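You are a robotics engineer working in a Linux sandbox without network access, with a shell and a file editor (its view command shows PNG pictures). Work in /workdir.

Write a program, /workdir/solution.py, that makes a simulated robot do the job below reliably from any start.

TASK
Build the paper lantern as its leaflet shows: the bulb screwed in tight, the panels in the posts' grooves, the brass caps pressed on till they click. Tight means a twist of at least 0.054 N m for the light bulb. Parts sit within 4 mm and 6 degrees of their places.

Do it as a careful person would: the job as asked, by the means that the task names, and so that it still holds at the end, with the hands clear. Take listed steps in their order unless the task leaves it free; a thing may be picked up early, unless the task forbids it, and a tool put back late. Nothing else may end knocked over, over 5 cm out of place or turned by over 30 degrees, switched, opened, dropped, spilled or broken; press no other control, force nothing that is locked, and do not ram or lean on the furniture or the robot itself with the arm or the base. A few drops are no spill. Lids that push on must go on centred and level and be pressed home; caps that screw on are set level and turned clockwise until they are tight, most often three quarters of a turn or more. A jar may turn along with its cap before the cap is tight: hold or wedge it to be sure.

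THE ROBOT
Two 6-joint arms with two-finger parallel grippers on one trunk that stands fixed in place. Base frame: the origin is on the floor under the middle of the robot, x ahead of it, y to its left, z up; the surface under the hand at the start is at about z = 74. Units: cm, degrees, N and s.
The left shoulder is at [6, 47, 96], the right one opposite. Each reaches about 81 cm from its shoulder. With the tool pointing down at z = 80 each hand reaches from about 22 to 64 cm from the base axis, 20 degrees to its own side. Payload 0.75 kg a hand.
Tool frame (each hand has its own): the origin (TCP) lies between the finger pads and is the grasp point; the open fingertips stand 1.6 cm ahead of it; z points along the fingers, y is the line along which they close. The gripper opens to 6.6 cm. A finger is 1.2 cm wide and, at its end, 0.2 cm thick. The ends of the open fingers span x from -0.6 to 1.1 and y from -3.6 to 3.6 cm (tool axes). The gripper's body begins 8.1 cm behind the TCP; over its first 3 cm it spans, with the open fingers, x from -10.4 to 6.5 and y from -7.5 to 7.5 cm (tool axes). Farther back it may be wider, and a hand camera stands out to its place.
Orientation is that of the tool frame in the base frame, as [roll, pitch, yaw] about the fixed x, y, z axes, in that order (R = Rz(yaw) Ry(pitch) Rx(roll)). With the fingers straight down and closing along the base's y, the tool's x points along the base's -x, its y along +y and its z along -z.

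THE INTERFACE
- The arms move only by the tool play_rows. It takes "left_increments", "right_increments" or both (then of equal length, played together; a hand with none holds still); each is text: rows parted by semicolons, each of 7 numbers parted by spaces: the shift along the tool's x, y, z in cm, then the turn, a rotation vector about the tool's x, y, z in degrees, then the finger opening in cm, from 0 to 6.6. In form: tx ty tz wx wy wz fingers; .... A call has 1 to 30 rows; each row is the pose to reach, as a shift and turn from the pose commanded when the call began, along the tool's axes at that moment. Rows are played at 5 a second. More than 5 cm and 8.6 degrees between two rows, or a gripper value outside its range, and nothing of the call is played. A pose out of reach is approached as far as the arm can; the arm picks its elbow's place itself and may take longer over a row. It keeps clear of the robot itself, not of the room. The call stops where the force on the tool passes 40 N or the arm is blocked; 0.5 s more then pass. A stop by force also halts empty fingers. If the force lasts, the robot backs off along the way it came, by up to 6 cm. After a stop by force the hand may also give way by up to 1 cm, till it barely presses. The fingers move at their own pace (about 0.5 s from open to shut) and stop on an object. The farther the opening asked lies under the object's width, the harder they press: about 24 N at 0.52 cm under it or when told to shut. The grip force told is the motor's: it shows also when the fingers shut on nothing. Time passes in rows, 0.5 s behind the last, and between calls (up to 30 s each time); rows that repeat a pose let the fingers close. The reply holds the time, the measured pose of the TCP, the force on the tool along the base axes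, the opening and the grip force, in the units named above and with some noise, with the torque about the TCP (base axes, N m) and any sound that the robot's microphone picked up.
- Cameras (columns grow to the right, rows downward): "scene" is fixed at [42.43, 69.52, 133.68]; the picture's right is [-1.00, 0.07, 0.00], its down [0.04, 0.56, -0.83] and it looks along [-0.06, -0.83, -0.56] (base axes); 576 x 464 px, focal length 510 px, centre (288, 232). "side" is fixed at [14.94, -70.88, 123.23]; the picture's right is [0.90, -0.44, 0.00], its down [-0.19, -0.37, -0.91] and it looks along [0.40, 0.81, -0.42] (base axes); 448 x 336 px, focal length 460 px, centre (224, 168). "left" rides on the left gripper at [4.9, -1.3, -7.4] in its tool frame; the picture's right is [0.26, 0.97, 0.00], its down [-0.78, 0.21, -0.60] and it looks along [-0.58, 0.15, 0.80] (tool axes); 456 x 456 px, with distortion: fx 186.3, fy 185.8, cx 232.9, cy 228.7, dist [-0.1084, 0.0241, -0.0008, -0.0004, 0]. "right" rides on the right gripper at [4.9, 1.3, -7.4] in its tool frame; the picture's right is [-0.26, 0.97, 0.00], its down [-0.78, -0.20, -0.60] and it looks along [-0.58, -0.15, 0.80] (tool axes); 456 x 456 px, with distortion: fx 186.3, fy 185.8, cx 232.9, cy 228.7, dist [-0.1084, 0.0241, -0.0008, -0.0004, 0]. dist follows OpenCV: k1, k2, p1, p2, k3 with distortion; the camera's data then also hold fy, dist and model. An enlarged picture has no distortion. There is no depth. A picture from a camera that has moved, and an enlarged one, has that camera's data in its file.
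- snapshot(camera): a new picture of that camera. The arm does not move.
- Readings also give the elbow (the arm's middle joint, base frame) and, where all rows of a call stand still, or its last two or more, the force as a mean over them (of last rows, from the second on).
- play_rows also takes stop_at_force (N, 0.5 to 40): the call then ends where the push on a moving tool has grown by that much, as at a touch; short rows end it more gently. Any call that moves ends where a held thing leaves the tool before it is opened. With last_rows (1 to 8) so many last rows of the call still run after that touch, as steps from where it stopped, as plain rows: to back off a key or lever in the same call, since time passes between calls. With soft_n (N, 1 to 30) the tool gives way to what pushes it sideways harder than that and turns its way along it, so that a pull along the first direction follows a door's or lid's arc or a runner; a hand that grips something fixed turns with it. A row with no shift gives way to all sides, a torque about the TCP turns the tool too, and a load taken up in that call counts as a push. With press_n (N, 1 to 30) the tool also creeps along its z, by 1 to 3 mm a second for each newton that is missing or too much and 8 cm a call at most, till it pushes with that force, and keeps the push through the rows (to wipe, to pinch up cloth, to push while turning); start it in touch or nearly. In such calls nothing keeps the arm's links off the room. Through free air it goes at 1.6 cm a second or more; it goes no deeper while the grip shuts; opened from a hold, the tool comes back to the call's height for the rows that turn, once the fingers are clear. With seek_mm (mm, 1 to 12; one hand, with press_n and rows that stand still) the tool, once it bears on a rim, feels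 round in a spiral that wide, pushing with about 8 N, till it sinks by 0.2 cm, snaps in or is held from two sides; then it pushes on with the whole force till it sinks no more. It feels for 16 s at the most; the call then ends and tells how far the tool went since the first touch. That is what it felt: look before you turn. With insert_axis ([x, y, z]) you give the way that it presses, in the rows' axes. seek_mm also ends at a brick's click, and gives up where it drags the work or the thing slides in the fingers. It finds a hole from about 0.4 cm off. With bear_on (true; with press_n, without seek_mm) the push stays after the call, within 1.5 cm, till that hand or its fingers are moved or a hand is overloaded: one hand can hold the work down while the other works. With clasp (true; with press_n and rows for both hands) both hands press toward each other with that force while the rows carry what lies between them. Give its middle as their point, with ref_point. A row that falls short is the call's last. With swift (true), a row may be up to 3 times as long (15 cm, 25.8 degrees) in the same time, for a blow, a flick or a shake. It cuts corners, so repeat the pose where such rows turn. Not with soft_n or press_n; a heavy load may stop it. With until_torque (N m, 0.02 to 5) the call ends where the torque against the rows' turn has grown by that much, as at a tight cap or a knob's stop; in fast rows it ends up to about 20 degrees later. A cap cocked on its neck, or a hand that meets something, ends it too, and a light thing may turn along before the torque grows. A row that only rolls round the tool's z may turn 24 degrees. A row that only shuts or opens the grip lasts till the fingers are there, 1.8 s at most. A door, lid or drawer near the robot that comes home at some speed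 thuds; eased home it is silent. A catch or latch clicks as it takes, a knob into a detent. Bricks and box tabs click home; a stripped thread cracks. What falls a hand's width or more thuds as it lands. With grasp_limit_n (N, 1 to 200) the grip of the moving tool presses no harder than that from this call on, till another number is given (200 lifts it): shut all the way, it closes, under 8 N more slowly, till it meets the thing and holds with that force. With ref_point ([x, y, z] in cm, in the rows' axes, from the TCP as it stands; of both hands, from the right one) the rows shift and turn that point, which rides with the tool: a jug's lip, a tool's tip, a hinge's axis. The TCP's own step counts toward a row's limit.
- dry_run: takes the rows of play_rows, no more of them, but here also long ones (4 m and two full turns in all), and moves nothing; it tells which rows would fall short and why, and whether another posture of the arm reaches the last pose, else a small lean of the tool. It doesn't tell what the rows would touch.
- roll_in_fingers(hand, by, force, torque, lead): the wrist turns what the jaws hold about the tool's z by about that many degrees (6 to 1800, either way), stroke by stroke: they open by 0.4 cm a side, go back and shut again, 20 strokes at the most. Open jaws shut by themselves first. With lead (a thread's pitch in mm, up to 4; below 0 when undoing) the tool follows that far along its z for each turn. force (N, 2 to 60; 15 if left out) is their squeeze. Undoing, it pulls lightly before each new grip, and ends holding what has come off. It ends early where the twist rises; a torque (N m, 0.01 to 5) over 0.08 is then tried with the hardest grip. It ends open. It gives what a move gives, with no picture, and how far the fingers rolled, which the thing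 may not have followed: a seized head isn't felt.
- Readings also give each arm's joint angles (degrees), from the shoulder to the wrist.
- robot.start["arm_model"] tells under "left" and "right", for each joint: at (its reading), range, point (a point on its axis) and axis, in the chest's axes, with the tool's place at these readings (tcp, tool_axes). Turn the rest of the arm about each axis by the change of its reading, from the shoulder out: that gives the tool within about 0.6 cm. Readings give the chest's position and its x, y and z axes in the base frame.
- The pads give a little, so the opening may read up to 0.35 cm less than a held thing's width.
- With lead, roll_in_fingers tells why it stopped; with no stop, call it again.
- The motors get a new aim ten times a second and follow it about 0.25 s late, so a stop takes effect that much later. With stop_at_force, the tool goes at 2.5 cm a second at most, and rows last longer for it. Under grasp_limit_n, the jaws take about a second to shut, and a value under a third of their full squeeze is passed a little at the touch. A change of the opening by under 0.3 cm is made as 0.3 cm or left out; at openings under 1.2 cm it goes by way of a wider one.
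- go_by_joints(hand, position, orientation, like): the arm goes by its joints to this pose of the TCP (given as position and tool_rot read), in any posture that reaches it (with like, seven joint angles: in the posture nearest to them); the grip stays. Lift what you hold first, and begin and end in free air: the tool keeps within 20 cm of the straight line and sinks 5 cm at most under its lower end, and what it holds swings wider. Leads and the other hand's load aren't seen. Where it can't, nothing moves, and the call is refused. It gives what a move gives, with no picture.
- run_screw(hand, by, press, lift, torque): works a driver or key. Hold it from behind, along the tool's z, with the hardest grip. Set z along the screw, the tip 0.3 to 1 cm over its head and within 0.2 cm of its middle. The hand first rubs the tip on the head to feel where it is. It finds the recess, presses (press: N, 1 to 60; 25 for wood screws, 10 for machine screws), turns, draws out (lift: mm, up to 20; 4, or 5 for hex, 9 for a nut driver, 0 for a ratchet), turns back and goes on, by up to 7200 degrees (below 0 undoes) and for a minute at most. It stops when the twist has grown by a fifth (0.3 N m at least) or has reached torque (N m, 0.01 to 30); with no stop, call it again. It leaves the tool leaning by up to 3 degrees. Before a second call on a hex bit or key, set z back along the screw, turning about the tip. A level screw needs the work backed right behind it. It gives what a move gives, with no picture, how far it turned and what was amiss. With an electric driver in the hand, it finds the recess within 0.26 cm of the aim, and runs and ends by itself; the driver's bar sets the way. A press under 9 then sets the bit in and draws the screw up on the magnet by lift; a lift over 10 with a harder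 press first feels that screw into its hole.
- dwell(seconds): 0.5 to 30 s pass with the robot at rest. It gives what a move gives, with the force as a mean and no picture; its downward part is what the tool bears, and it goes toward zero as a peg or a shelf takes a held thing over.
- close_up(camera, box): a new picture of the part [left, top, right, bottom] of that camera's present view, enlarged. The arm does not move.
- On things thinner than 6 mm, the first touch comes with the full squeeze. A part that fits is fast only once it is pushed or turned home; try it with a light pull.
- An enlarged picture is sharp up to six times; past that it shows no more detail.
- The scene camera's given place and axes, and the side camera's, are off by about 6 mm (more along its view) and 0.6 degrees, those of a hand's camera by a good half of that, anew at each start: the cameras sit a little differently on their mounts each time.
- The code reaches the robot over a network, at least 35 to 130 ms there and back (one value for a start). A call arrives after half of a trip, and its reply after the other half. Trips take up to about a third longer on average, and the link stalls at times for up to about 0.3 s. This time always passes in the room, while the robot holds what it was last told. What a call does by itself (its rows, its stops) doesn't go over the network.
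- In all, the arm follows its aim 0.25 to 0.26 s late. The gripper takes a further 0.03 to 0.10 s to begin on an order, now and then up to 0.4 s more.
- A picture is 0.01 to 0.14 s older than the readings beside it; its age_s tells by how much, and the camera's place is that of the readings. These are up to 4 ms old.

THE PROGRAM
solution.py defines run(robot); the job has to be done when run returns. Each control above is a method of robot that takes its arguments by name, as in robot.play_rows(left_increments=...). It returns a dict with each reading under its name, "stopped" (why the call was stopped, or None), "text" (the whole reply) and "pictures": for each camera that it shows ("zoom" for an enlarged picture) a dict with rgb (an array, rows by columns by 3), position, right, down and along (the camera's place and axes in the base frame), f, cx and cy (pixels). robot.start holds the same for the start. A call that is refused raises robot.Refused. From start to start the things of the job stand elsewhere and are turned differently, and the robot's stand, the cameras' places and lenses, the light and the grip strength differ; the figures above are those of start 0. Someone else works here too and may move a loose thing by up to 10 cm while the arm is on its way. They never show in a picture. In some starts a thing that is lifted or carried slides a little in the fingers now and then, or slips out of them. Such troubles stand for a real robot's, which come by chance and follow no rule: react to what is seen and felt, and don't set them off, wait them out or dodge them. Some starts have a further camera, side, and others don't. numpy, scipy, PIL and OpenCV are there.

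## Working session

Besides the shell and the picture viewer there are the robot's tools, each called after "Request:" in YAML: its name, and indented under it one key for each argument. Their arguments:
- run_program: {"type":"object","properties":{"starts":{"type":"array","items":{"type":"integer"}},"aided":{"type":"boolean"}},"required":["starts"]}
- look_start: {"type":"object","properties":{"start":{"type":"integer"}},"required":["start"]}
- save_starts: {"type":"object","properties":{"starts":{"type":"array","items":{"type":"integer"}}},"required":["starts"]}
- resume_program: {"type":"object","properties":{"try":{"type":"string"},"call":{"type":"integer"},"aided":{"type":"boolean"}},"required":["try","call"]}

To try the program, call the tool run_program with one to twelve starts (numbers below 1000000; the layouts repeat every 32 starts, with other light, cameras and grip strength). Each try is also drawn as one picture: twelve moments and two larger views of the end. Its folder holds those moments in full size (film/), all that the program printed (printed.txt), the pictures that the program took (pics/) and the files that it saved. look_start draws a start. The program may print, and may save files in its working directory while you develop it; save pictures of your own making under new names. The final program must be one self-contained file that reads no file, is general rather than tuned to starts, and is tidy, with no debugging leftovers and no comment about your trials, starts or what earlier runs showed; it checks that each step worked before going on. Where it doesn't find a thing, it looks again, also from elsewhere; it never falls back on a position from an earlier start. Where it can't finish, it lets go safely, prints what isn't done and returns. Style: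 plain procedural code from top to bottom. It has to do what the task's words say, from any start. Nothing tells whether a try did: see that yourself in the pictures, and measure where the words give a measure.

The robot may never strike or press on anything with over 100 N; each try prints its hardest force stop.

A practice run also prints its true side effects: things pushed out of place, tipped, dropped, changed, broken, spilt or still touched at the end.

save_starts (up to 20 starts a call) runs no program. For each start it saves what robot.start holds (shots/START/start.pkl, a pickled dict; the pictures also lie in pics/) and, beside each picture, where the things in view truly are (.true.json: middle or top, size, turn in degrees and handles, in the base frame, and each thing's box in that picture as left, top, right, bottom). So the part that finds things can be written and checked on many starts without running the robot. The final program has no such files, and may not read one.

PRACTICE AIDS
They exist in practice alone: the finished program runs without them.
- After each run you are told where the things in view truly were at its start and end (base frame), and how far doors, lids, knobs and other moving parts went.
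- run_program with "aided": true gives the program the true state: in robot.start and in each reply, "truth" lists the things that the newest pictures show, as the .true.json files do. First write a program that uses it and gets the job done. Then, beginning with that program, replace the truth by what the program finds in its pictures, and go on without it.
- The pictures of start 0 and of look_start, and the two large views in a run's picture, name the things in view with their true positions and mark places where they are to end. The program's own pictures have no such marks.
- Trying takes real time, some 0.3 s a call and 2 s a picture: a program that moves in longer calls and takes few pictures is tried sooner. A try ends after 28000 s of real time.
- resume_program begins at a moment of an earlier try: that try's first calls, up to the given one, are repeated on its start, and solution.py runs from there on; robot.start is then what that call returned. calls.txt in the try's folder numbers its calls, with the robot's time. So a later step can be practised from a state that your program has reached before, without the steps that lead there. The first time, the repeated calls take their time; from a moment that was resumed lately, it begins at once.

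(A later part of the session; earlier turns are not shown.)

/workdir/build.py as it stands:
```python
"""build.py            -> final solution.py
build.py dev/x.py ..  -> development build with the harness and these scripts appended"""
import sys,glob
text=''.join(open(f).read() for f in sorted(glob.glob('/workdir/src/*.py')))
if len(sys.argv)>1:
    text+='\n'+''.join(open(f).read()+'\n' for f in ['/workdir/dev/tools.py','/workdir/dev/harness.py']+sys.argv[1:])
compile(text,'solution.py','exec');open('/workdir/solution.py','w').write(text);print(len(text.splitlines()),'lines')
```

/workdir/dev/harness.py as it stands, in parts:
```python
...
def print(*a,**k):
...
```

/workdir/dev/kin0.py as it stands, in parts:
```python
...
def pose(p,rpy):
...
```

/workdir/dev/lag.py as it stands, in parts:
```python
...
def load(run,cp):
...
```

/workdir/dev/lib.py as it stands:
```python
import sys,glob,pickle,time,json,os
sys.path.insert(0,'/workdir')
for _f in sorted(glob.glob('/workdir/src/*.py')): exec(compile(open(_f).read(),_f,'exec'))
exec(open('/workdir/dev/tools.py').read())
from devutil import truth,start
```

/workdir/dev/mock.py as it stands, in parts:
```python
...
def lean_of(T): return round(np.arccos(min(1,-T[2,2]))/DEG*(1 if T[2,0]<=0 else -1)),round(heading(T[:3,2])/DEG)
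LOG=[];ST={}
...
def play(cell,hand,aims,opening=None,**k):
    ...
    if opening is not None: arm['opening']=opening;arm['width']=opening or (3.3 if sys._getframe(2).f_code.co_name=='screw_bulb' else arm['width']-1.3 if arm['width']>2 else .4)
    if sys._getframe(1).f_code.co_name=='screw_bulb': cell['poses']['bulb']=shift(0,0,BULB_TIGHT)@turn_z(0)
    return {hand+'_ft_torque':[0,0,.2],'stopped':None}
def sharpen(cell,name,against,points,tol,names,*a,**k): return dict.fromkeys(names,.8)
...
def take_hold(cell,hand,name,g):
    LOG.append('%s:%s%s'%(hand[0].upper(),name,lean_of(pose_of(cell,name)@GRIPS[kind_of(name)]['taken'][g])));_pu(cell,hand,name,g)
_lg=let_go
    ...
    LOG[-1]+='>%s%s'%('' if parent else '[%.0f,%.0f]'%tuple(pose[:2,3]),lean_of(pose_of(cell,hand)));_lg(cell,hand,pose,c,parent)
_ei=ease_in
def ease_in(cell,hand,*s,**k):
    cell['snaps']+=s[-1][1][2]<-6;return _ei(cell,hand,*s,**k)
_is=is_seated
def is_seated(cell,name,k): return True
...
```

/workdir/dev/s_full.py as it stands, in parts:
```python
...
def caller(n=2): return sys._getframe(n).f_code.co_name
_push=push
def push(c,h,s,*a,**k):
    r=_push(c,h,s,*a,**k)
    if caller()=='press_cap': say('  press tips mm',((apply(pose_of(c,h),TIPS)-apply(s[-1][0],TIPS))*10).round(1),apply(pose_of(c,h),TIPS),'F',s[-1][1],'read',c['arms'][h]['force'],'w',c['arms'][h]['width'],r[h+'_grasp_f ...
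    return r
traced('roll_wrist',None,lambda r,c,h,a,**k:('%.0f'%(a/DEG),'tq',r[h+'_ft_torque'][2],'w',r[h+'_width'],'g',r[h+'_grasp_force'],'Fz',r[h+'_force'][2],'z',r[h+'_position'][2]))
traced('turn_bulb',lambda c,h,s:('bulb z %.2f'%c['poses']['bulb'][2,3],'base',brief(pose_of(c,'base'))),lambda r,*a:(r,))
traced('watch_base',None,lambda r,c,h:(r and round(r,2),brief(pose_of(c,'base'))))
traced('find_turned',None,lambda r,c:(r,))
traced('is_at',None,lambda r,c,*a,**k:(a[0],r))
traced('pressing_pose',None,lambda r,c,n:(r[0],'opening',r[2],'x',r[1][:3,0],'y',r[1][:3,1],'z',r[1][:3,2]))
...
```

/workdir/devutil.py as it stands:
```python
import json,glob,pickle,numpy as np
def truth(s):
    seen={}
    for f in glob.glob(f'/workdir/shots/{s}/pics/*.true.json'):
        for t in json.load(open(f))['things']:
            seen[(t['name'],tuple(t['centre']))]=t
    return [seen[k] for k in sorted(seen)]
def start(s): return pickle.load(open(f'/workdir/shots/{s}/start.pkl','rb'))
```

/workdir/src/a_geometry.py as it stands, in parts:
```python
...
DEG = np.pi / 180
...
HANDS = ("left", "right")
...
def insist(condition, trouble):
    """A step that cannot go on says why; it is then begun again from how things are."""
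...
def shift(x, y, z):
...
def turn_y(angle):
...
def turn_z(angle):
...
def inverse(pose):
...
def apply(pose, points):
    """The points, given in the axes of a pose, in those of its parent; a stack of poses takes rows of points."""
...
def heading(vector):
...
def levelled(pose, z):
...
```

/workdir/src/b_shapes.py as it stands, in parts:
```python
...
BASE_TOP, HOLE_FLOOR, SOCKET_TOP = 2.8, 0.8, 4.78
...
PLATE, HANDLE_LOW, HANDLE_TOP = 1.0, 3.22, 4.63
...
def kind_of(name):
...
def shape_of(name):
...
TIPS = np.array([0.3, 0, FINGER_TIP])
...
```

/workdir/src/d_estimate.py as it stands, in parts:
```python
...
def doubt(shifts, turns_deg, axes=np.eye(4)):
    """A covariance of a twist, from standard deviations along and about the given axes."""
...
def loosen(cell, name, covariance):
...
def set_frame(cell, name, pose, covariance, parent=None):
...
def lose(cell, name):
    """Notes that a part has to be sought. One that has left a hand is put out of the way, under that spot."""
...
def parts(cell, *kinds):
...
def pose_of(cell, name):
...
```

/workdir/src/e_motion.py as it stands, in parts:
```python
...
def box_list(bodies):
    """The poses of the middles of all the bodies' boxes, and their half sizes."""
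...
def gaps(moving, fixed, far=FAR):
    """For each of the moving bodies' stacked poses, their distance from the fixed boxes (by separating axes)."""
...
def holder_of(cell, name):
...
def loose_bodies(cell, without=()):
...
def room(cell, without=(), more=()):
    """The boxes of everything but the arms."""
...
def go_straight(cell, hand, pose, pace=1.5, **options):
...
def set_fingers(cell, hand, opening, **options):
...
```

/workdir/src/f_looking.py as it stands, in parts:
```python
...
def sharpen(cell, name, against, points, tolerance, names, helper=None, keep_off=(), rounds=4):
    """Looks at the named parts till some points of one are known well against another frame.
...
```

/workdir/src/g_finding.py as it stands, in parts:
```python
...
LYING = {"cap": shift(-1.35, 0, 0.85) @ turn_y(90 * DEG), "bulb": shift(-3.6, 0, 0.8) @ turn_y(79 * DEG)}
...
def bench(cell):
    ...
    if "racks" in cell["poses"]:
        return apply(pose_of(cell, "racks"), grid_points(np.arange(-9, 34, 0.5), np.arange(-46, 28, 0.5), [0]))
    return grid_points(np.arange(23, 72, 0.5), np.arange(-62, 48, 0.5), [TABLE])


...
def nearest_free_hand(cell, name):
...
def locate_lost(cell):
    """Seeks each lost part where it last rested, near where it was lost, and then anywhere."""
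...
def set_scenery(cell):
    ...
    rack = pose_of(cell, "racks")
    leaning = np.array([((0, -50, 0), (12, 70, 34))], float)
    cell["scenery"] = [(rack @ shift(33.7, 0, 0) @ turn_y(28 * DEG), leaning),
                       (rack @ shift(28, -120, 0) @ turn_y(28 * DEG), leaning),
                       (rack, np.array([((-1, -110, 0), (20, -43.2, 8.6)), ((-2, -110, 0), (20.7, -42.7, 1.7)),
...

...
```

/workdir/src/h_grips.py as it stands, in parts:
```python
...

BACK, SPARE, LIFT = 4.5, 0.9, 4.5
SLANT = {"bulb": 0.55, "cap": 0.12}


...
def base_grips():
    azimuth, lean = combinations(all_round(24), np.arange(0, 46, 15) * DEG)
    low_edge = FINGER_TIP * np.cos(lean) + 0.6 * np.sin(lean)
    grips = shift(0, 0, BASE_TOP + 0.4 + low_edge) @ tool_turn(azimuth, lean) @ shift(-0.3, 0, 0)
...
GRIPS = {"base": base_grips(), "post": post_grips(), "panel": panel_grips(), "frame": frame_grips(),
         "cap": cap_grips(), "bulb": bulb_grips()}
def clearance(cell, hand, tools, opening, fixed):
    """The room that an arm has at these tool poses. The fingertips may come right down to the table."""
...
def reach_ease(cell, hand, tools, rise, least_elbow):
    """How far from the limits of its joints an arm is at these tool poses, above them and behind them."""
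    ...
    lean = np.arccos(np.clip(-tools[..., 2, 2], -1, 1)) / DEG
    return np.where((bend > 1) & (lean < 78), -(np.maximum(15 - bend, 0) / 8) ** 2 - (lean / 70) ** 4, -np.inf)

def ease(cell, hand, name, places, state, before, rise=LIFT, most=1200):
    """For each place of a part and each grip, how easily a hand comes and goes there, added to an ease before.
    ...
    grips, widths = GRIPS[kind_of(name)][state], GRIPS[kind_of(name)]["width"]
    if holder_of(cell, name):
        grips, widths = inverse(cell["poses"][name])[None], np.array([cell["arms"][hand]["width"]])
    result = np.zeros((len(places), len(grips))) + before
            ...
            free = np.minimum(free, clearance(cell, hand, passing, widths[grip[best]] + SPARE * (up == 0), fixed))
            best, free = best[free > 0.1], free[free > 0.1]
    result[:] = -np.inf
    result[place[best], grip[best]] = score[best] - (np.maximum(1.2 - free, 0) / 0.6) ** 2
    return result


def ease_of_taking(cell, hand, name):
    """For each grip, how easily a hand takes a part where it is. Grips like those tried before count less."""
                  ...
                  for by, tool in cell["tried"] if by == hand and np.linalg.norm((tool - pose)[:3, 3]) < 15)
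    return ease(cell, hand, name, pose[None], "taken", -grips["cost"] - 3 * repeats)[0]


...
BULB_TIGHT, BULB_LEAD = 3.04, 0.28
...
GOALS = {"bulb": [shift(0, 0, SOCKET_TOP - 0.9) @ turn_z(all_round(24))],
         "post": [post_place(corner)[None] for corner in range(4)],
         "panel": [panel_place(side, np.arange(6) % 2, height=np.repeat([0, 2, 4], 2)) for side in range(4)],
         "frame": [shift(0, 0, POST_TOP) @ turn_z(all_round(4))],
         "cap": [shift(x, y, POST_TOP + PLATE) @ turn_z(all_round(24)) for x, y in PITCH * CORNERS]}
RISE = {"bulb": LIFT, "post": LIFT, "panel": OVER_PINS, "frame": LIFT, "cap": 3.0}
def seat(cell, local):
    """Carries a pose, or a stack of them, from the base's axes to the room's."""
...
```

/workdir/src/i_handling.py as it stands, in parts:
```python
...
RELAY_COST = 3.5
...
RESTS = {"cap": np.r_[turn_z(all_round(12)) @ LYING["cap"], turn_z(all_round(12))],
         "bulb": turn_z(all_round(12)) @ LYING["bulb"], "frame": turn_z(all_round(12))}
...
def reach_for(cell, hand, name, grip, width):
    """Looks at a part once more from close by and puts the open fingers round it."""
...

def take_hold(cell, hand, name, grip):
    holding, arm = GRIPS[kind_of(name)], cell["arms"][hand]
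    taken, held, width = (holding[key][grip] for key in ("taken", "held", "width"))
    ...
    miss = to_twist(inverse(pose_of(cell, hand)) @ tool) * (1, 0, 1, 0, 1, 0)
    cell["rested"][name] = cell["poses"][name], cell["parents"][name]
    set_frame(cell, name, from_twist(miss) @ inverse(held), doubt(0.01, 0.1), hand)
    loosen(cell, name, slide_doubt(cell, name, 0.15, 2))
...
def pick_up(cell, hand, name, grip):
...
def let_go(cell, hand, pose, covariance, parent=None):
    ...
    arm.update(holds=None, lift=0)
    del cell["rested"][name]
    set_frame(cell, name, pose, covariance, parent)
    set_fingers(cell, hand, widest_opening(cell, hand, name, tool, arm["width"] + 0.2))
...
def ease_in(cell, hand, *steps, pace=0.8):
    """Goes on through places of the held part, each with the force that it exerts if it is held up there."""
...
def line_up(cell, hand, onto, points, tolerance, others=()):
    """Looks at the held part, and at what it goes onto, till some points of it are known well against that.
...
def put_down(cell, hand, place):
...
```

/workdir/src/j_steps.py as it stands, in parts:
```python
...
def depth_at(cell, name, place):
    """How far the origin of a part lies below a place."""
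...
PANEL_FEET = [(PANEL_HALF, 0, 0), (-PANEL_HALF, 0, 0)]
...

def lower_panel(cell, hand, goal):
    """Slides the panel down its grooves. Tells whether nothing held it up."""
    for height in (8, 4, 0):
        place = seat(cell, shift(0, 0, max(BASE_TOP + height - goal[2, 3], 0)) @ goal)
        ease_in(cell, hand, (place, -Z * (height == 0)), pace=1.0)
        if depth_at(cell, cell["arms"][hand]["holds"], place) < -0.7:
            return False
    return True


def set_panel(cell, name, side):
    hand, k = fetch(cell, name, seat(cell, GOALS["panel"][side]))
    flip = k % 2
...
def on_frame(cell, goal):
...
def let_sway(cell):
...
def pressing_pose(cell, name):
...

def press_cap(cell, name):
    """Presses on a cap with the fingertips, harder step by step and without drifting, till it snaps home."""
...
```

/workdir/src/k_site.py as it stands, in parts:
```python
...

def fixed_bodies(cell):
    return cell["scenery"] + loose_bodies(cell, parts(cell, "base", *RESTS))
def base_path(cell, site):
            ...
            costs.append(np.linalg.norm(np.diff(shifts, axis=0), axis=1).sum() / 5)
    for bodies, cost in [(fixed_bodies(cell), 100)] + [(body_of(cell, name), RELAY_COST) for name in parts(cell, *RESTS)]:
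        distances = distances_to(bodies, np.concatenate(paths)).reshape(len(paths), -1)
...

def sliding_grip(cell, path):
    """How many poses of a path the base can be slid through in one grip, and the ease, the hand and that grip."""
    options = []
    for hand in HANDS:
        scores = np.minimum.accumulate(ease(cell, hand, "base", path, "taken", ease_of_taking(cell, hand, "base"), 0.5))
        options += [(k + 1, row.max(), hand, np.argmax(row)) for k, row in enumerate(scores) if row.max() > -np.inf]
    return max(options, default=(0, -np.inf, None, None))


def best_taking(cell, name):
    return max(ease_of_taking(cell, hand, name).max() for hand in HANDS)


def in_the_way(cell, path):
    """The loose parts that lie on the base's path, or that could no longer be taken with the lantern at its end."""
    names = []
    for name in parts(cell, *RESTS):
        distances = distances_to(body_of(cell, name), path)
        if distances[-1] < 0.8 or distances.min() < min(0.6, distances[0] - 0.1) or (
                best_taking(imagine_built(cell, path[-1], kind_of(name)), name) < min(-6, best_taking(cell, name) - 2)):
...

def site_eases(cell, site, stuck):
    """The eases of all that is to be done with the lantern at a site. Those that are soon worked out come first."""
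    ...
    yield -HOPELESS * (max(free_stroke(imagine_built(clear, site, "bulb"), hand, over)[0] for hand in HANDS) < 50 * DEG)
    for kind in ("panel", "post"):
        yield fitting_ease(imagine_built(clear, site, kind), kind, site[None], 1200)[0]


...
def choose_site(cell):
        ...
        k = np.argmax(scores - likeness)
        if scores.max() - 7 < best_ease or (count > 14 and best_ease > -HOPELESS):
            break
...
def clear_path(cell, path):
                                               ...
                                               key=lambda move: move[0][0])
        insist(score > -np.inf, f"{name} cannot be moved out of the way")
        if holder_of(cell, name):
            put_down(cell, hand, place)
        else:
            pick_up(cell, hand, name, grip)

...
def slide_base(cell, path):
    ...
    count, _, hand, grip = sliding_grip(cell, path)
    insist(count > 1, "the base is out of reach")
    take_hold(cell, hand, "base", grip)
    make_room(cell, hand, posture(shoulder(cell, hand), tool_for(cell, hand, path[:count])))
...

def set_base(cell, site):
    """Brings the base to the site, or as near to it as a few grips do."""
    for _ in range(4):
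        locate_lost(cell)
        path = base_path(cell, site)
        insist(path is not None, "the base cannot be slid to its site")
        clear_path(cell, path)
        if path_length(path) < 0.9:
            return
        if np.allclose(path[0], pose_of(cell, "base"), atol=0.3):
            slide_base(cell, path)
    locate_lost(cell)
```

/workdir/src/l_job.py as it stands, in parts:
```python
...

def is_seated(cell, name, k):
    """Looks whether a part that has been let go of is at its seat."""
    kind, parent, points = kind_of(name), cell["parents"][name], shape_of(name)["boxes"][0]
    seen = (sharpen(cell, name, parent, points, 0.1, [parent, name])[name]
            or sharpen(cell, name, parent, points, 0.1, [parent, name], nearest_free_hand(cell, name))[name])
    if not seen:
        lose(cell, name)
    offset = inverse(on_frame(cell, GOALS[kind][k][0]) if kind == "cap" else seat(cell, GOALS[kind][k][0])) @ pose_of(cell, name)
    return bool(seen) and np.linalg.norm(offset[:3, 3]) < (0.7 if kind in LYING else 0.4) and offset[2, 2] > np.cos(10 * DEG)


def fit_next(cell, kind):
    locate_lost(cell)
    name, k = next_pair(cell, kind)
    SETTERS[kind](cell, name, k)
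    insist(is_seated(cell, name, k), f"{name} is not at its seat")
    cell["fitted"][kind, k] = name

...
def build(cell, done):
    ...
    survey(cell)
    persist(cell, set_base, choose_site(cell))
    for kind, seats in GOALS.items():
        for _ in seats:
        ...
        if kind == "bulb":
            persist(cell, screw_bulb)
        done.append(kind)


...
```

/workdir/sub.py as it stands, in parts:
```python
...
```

```bash
cd /workdir && cat > /tmp/ed15.py <<'E'
from sub import *
# scenery
sub('g_','''    leaning = np.array([((0, -50, 0), (12, 70, 34))], float)
    cell["scenery"] = [(rack @ shift(33.7, 0, 0) @ turn_y(28 * DEG), leaning),
                       (rack @ shift(28, -120, 0) @ turn_y(28 * DEG), leaning),''','''    leaning = np.array([((0, 0, 0), (12, 100, 34))], float)
    cell["scenery"] = [(rack @ shift(33.7, -25, 0) @ turn_y(28 * DEG), leaning),
                       (rack @ shift(28.5, -149, 0) @ turn_y(28 * DEG), leaning),''')
sub('g_','np.arange(-9, 34, 0.5), np.arange(-46, 28, 0.5)','np.arange(-9, 42, 0.5), np.arange(-49, 28, 0.5)')
# re-taking
sub('h_','''    return ease(cell, hand, name, pose[None], "taken", -grips["cost"] - 3 * repeats)[0]
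''','''    return ease(cell, hand, name, pose[None], "taken", -grips["cost"] - 3 * repeats, lift_for(cell, name))[0]
''')
sub('h_','''def ease_of_taking(''','''def lift_for(cell, name):
    """How far a part has to be lifted to be free."""
    return RISE[kind_of(name)] if cell["parents"][name] == "base" else LIFT


def ease_of_taking(''')
sub('i_','''    take_hold(cell, hand, name, grip)
    go_straight(cell, hand, shift(0, 0, LIFT) @ pose_of(cell, hand), 1.2, hold=1)''','''    rise = lift_for(cell, name)
    take_hold(cell, hand, name, grip)
    go_straight(cell, hand, shift(0, 0, rise) @ pose_of(cell, hand), 1.2, hold=1)''')
sub('i_','''    cell["rested"][name] = cell["poses"][name], cell["parents"][name]
''','''    if cell["parents"][name] in (None, "racks"):
        cell["rested"][name] = cell["poses"][name], cell["parents"][name]
''')
sub('i_','''    del cell["rested"][name]
''','')
sub('l_','''        if holder_of(cell, name):
            return name, cell["bound for"]''','''        if cell["parents"][name] not in (None, "racks"):
            return name, cell["bound for"]''')
setfn('l_','is_seated','''def is_seated(cell, name, k):
    """Looks whether a part that has been let go of is at its seat. If it seems not to be, a hand looks again."""
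    kind, parent, left_at = kind_of(name), cell["parents"][name], cell["poses"][name]
    for helper, tolerance in ((None, 0.1), (nearest_free_hand(cell, name), 0.04)):
        if helper:
            set_frame(cell, name, left_at, doubt(0.25, 2), parent)
        seen = sharpen(cell, name, parent, shape_of(name)["boxes"][0], tolerance, [parent, name], helper)[name]
        place = on_frame(cell, GOALS[kind][k][0]) if kind == "cap" else seat(cell, GOALS[kind][k][0])
        offset = inverse(place) @ pose_of(cell, name)
        aside, above = np.hypot(*offset[:2, 3]), abs(offset[2, 3])
        if seen and aside < (0.6 if kind in LYING else 0.4) and above < (0.6 if helper or kind in LYING else 0.3) and (
                offset[2, 2] > np.cos(10 * DEG)):
            return True
    if not seen:
        lose(cell, name)
    return False
''')
setfn('j_','lower_panel','''def lower_panel(cell, hand, goal):
    """Slides the panel down its grooves. Tells whether nothing held it up, or only the base."""
    name = cell["arms"][hand]["holds"]
    for height in (8, 4, 0):
        place = seat(cell, shift(0, 0, max(BASE_TOP + height - goal[2, 3], 0)) @ goal)
        ease_in(cell, hand, (place, -Z * (height == 0)), pace=1.0)
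        if depth_at(cell, name, place) < -0.7:
            ease_in(cell, hand, (shift(0, 0, -depth_at(cell, name, place)) @ place, 0 * Z))
            line_up(cell, hand, "base", PANEL_FEET, 0.1)
            return apply(inverse(pose_of(cell, "base")) @ pose_of(cell, name), PANEL_FEET)[:, 2].min() < BASE_TOP + 0.4
    return True
''')
setfn('j_','press_cap','''def bear_on_cap(cell, name):
    """Presses on a cap with the fingertips, harder step by step and without drifting, till it snaps."""
    hand, tool, opening = pressing_pose(cell, name)
    grip, snaps = inverse(pose_of(cell, name)) @ tool, cell["snaps"]
    let_sway(cell)
    reach_for(cell, hand, name, grip @ shift(0, 0, -1), 0.5)
    set_fingers(cell, hand, opening)
    tool = pose_of(cell, name) @ grip
    push(cell, hand, [(tool, 1.5 * tool[:3, 2])], 0.5)
    rest, against = apply(tool, TIPS), np.zeros(3)
    for force in range(5, 33, 3):
        stopped = push(cell, hand, [(shift(*against) @ tool, -force * Z)], 0.6)["stopped"]
        drift = apply(pose_of(cell, hand), TIPS) - rest
        if cell["snaps"] > snaps or stopped or drift[2] < -0.9:
            break
        against = np.clip(against - drift * (0.7, 0.7, 0), -1, 1)
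    push(cell, hand, [(tool, 0 * Z)], 1.0)
    go_straight(cell, hand, tool @ shift(0, 0, -3), opening=2.6)


def cap_gap(cell, name):
    """Looks how high a cap stands over the frame."""
    cell["poses"][name] = shift(0, 0, PLATE + 0.1 - cell["poses"][name][2, 3]) @ cell["poses"][name]
    let_sway(cell)
    loosen(cell, name, doubt((0.02, 0.02, 0.15), 1))
    sharpen(cell, name, "frame", [(0, 0, 0)], 0.025, ["frame", name], nearest_free_hand(cell, name), rounds=3)
    return cell["poses"][name][2, 3] - PLATE


def press_cap(cell, name):
    """Presses on a cap till it has been heard to snap and is seen to be down."""
    for allowed in (0.1, 0.1, 0.11, 0.13, 0.15):
        if cell["snaps"] and cap_gap(cell, name) < allowed:
            return
        bear_on_cap(cell, name)
    raise RuntimeError(f"{name} has not clicked")
''')
# re-siting with the bulb in
sub('h_','np.arange(0, 46, 15) * DEG)\n    low_edge','np.array([0, 15, 30, 45, 57]) * DEG)\n    low_edge')
setfn('k_','sliding_grip','''def sliding_grip(cell, path):
    """How many poses of a path the base can be slid through in one grip, and the ease, the hand and that grip.

    With the bulb in, the fingers have to pass under it.
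    """
    steep = GRIPS["base"]["taken"][:, 2, 2] < -np.cos(50 * DEG)
    barred, options = np.where(steep & (cell["parents"]["bulb"] == "base"), -np.inf, 0), []
    for hand in HANDS:
        before = ease_of_taking(cell, hand, "base") + barred
        scores = np.minimum.accumulate(ease(cell, hand, "base", path, "taken", before, 0.5))
        options += [(k + 1, row.max(), hand, np.argmax(row)) for k, row in enumerate(scores) if row.max() > -np.inf]
    return max(options, default=(0, -np.inf, None, None))
''')
sub('k_','''def fixed_bodies(cell):''','''def loose_parts(cell):
    return [name for name in parts(cell, *RESTS) if cell["parents"][name] != "base"]


def fixed_bodies(cell):''')
sub('k_','RELAY_COST) for name in parts(cell, *RESTS)]:','RELAY_COST) for name in loose_parts(cell)]:')
sub('k_','''    names = []
    for name in parts(cell, *RESTS):''','''    names = []
    for name in loose_parts(cell):''')
E
PYTHONPATH=/workdir python3 /tmp/ed15.py && cat > dev/t_cap45.py <<'E'
exec(open('/workdir/dev/lib.py').read())
import pickle,glob
f=sorted(glob.glob(f'/workdir/runs/031_start45/cp_*.pkl'))[-1];n,label,c=pickle.load(open(f,'rb'));print(label)
c.setdefault('tried',[]);name='cap 4';T=pose_of(c,name);print(T[:3,3],T[:3,2],pose_of(c,'base')[:3,3],heading(pose_of(c,'base')[:3,0])/DEG,pose_of(c,'racks')[:3,3])
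print('to base',gaps([(T[None],shape_of(name)['boxes'])],box_list(body_of(c,'base'))),'to all',gaps([(T[None],shape_of(name)['boxes'])],box_list(loose_bodies(c,[name]))))
G=GRIPS['cap'];tools=T@G['taken'];ok=(np.abs(tools[:,2,1])<0.12)&(tools[:,2,2]<-.2)
for h in HANDS:
    r=reach_ease(c,h,tools[ok],LIFT,25*DEG);k=np.isfinite(r)
    fr=np.min([clearance(c,h,shift(0,0,up*LIFT)@tools[ok][k]@shift(0,0,-b*BACK),G['width'][ok][k]+SPARE*(up==0),room(c,[name])) for up,b in((0,0),(0,.5),(0,1),(.33,0),(.66,0),(1,0))],0)
    i=np.argsort(-fr)[:4];print(h,ok.sum(),k.sum(),[(fr[j].round(2),tools[ok][k][j][:3,2].round(2)) for j in i])
n,label,c=pickle.load(open(sorted(glob.glob(f'/workdir/runs/031_start45/cp_*.pkl'))[1],'rb'));print(label,pose_of(c,name)[:3,3],best_taking(imagine_built(c,pose_of(c,'base'),'cap'),name))
E
python3 dev/t_cap45.py
```

```text
press_cap 13
[35.93  0.85 74.84] [ 0.91  0.41 -0.01] [45.79  7.2  74.01] 85.59893852294802 [35.06 15.95 74.06]
to base [-0.33] to all [-0.33]
left 408 227 [(np.float64(-0.16), array([ 0.45,  0.2 , -0.87])), (np.float64(-0.22), array([ 0.48,  0.08, -0.87])), (np.float64(-0.33), array([ 0.49, -0.05, -0.87])), (np.float64(-0.4), array([ 0.38,  0.31, -0.87]))]
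right 408 208 [(np.float64(0.01), array([ 0.49, -0.05, -0.87])), (np.float64(-0.21), array([ 0.48,  0.08, -0.87])), (np.float64(-0.25), array([ 0.45,  0.2 , -0.87])), (np.float64(-0.4), array([ 0.33, -0.04, -0.94]))]
set_base 0 [35.97  0.69 74.84] -0.8778767230805711
```

```bash
cd /workdir && cat > /tmp/ed16.py <<'E'
from sub import *
sub('h_','BACK, SPARE, LIFT = 4.5, 0.9, 4.5\n','BACK, SPARE, LIFT = 4.5, 0.9, 4.5\nLAST_RESORT = 15.0\n')
sub('h_','''    return np.where((bend > 1) & (lean < 78), -(np.maximum(15 - bend, 0) / 8) ** 2 - (lean / 70) ** 4, -np.inf)''',
'''    costs = (np.maximum(15 - bend, 0) / 8) ** 2 + (lean / 70) ** 4 + LAST_RESORT * ((bend < 1) | (lean > 78))
    return np.where((bend > -2) & (lean < 82), -costs, -np.inf)''')
sub('h_','best, free = best[free > 0.1], free[free > 0.1]','best, free = best[free > -0.3], free[free > -0.3]')
sub('h_','score[best] - (np.maximum(1.2 - free, 0) / 0.6) ** 2\n','score[best] - (np.maximum(1.2 - free, 0) / 0.6) ** 2 - LAST_RESORT * (free < 0.1)\n')
sub('k_','''        options += [(k + 1, row.max(), hand, np.argmax(row)) for k, row in enumerate(scores) if row.max() > -np.inf]''',
'''        options += [(k + 1, row.max(), hand, np.argmax(row)) for k, row in enumerate(scores)
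                    if row.max() > -(2 if k < 4 else 1) * LAST_RESORT]''')
sub('k_','distances[-1] < 0.8 or','distances[-1] < 1.3 or')
sub('k_','''    for kind in ("panel", "post"):
        yield fitting_ease(imagine_built(clear, site, kind), kind, site[None], 1200)[0]
''','''    yield from wall_eases(clear, site)
''')
sub('k_','''def site_eases(''','''def wall_eases(cell, site):
    for kind in ("panel", "post"):
        yield fitting_ease(imagine_built(cell, site, kind), kind, site[None], 1200)[0]


def site_eases(''')
sub('k_','''        insist(score > -np.inf, f"{name} cannot be moved out of the way")
        if holder_of(cell, name):
            put_down(cell, hand, place)
        else:
            pick_up(cell, hand, name, grip)''','''        if holder_of(cell, name):
            insist(score > -np.inf, f"there is no place for {name}")
            put_down(cell, hand, place)
        elif score > -np.inf:
            pick_up(cell, hand, name, grip)
        else:
            return''')
sub('k_','''    insist(count > 1, "the base is out of reach")
''','')
setfn('k_','set_base','''def set_base(cell, site):
    """Brings the base to the site, or as near to it as a few grips do, and makes room round it."""
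    for _ in range(4):
        locate_lost(cell)
        path = base_path(cell, site)
        if path is None or path_length(path) < 0.9:
            break
        clear_path(cell, path)
        if np.allclose(path[0], pose_of(cell, "base"), atol=0.3) and sliding_grip(cell, path)[0] > 1:
            slide_base(cell, path)
    locate_lost(cell)
    clear_path(cell, levelled(pose_of(cell, "base"), site[2, 3])[None])


def keep_site(cell, site):
    """Brings the base back to its site if it has shifted to a much worse one."""
    here = levelled(pose_of(cell, "base"), site[2, 3])
    set_base(cell, site if sum(wall_eases(cell, here)) < sum(wall_eases(cell, site)) - 2 * RELAY_COST else here)
''')
sub('l_','''    persist(cell, set_base, choose_site(cell))
''','''    site = choose_site(cell)
    persist(cell, set_base, site)
''')
sub('l_','''            persist(cell, screw_bulb)
''','''            persist(cell, screw_bulb)
            persist(cell, keep_site, site)
''')
E
PYTHONPATH=/workdir python3 /tmp/ed16.py && grep -n "np.inf\|isfinite" src/k_site.py src/i_handling.py src/j_steps.py | cut -c1-190
```

```text
src/k_site.py:26:        tried = np.where((taking >= np.sort(taking)[:, -60:-59]) | (most > 0), taking, -np.inf).max(0)
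src/k_site.py:31:            there = there.reshape(len(sites), len(goals), -1).max(1) - np.where(np.isfinite(tried), tried, 0)
src/k_site.py:76:    barred, options = np.where(steep & (cell["parents"]["bulb"] == "base"), -np.inf, 0), []
src/k_site.py:82:    return max(options, default=(0, -np.inf, None, None))
src/k_site.py:140:    sites, scores = sites[np.isfinite(scores)], scores[np.isfinite(scores)]
src/k_site.py:142:        cost = 20 if name == "frame" else RELAY_COST if best_taking(cell, name) > -np.inf else HOPELESS
src/k_site.py:152:    stuck = [name for name in parts(cell, *RESTS) if best_taking(cell, name) == -np.inf]
src/k_site.py:160:            total += max(term, -10 * HOPELESS if term > -np.inf else -HOPELESS)
src/k_site.py:167:        scores[k] = -np.inf
src/k_site.py:180:            insist(score > -np.inf, f"there is no place for {name}")
src/k_site.py:182:        elif score > -np.inf:
src/i_handling.py:165:    best, taking = (-np.inf, None, None, None), [ease_of_taking(cell, hand, name) for hand in HANDS]
src/i_handling.py:167:        enough = best[0] > np.max(taking) - 3 * RELAY_COST or np.max(taking) == -np.inf
src/i_handling.py:188:        relay = best_relay(cell, name, goals, cell) if score < -1.5 * RELAY_COST and kind in RESTS else (-np.inf,)
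src/i_handling.py:191:        elif holder and score > -np.inf:
src/i_handling.py:201:            insist(score > -np.inf, f"{name} is out of reach")
src/j_steps.py:293:        for k in np.flatnonzero(np.isfinite(scores) & (clearance(cell, hand, tools, 1.6, room(cell, [name])) > 0.5)):
```

```bash
cd /workdir && cat > /tmp/ed17.py <<'E'
from sub import *
sub('k_','''        options += [(k + 1, row.max(), hand, np.argmax(row)) for k, row in enumerate(scores)
                    if row.max() > -(2 if k < 4 else 1) * LAST_RESORT]
    return max(options, default=(0, -np.inf, None, None))''','''        options += [(k + 1, row.max(), hand, np.argmax(row)) for k, row in enumerate(scores) if row.max() > -np.inf]
    return max(options, key=lambda option: option[0] - 5.5 * (option[1] < -LAST_RESORT), default=(0, -np.inf, None, None))''')
sub('k_','best_taking(cell, name) == -np.inf]','best_taking(cell, name) < -LAST_RESORT]')
sub('k_','(count > 14 and best_ease > -HOPELESS)','count > max(14, -best_ease)')
E
PYTHONPATH=/workdir python3 /tmp/ed17.py && python3 - <<'E'
s=open('/workdir/dev/mock.py').read()
s=s.replace("""_ei=ease_in
def ease_in(cell,hand,*s,**k):
    cell['snaps']+=s[-1][1][2]<-6;return _ei(cell,hand,*s,**k)
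""","""_push=push
def push(cell,hand,s,*a,**k):
    cell['snaps']+=s[-1][1][2]<-7;return _push(cell,hand,s,*a,**k)
def cap_gap(*a): return 0
def turn_bulb(cell,hand,stroke):
    cell['poses']['bulb']=shift(0,0,BULB_TIGHT);cell['arms'][hand]['width']=5.4
    if os.environ.get('TURN'):
        T=cell['poses']['base'];cell['poses']['base']=shift(-.5,-1.5,0)@T@turn_z(-25*DEG)
    return True
""")
s=s.replace("""    if sys._getframe(1).f_code.co_name=='screw_bulb': cell['poses']['bulb']=shift(0,0,BULB_TIGHT)@turn_z(0)
""","")
s=s.replace("""    LOG.append('%s:%s%s'%(hand[0].upper(),name,lean_of(pose_of(cell,name)@GRIPS[kind_of(name)]['taken'][g])));""","""    LOG.append('%s:%s%s%s'%(hand[0].upper(),name,lean_of(pose_of(cell,name)@GRIPS[kind_of(name)]['taken'][g]),'*'*int(ease_of_taking(cell,hand,name)[g]<-15)));""")
open('/workdir/dev/mock.py','w').write(s)
E
python3 build.py dev/s_full.py; (time ./mockall 5 14 0 1 2 3 4 6 7 8 9 10 11 12 13 15) > /tmp/mock1.txt 2>&1; sed -E 's/[LR]:(post|panel|cap|frame|bulb) ?[0-9]?\([-0-9,]*\)>\([-0-9,]*\) //g' /tmp/mock1.txt | cut -c1-520
```

```text
2899 lines
Still running in the background as job /tmp/bash_jobs.1000/b380f653be8d (pid 10128).
```

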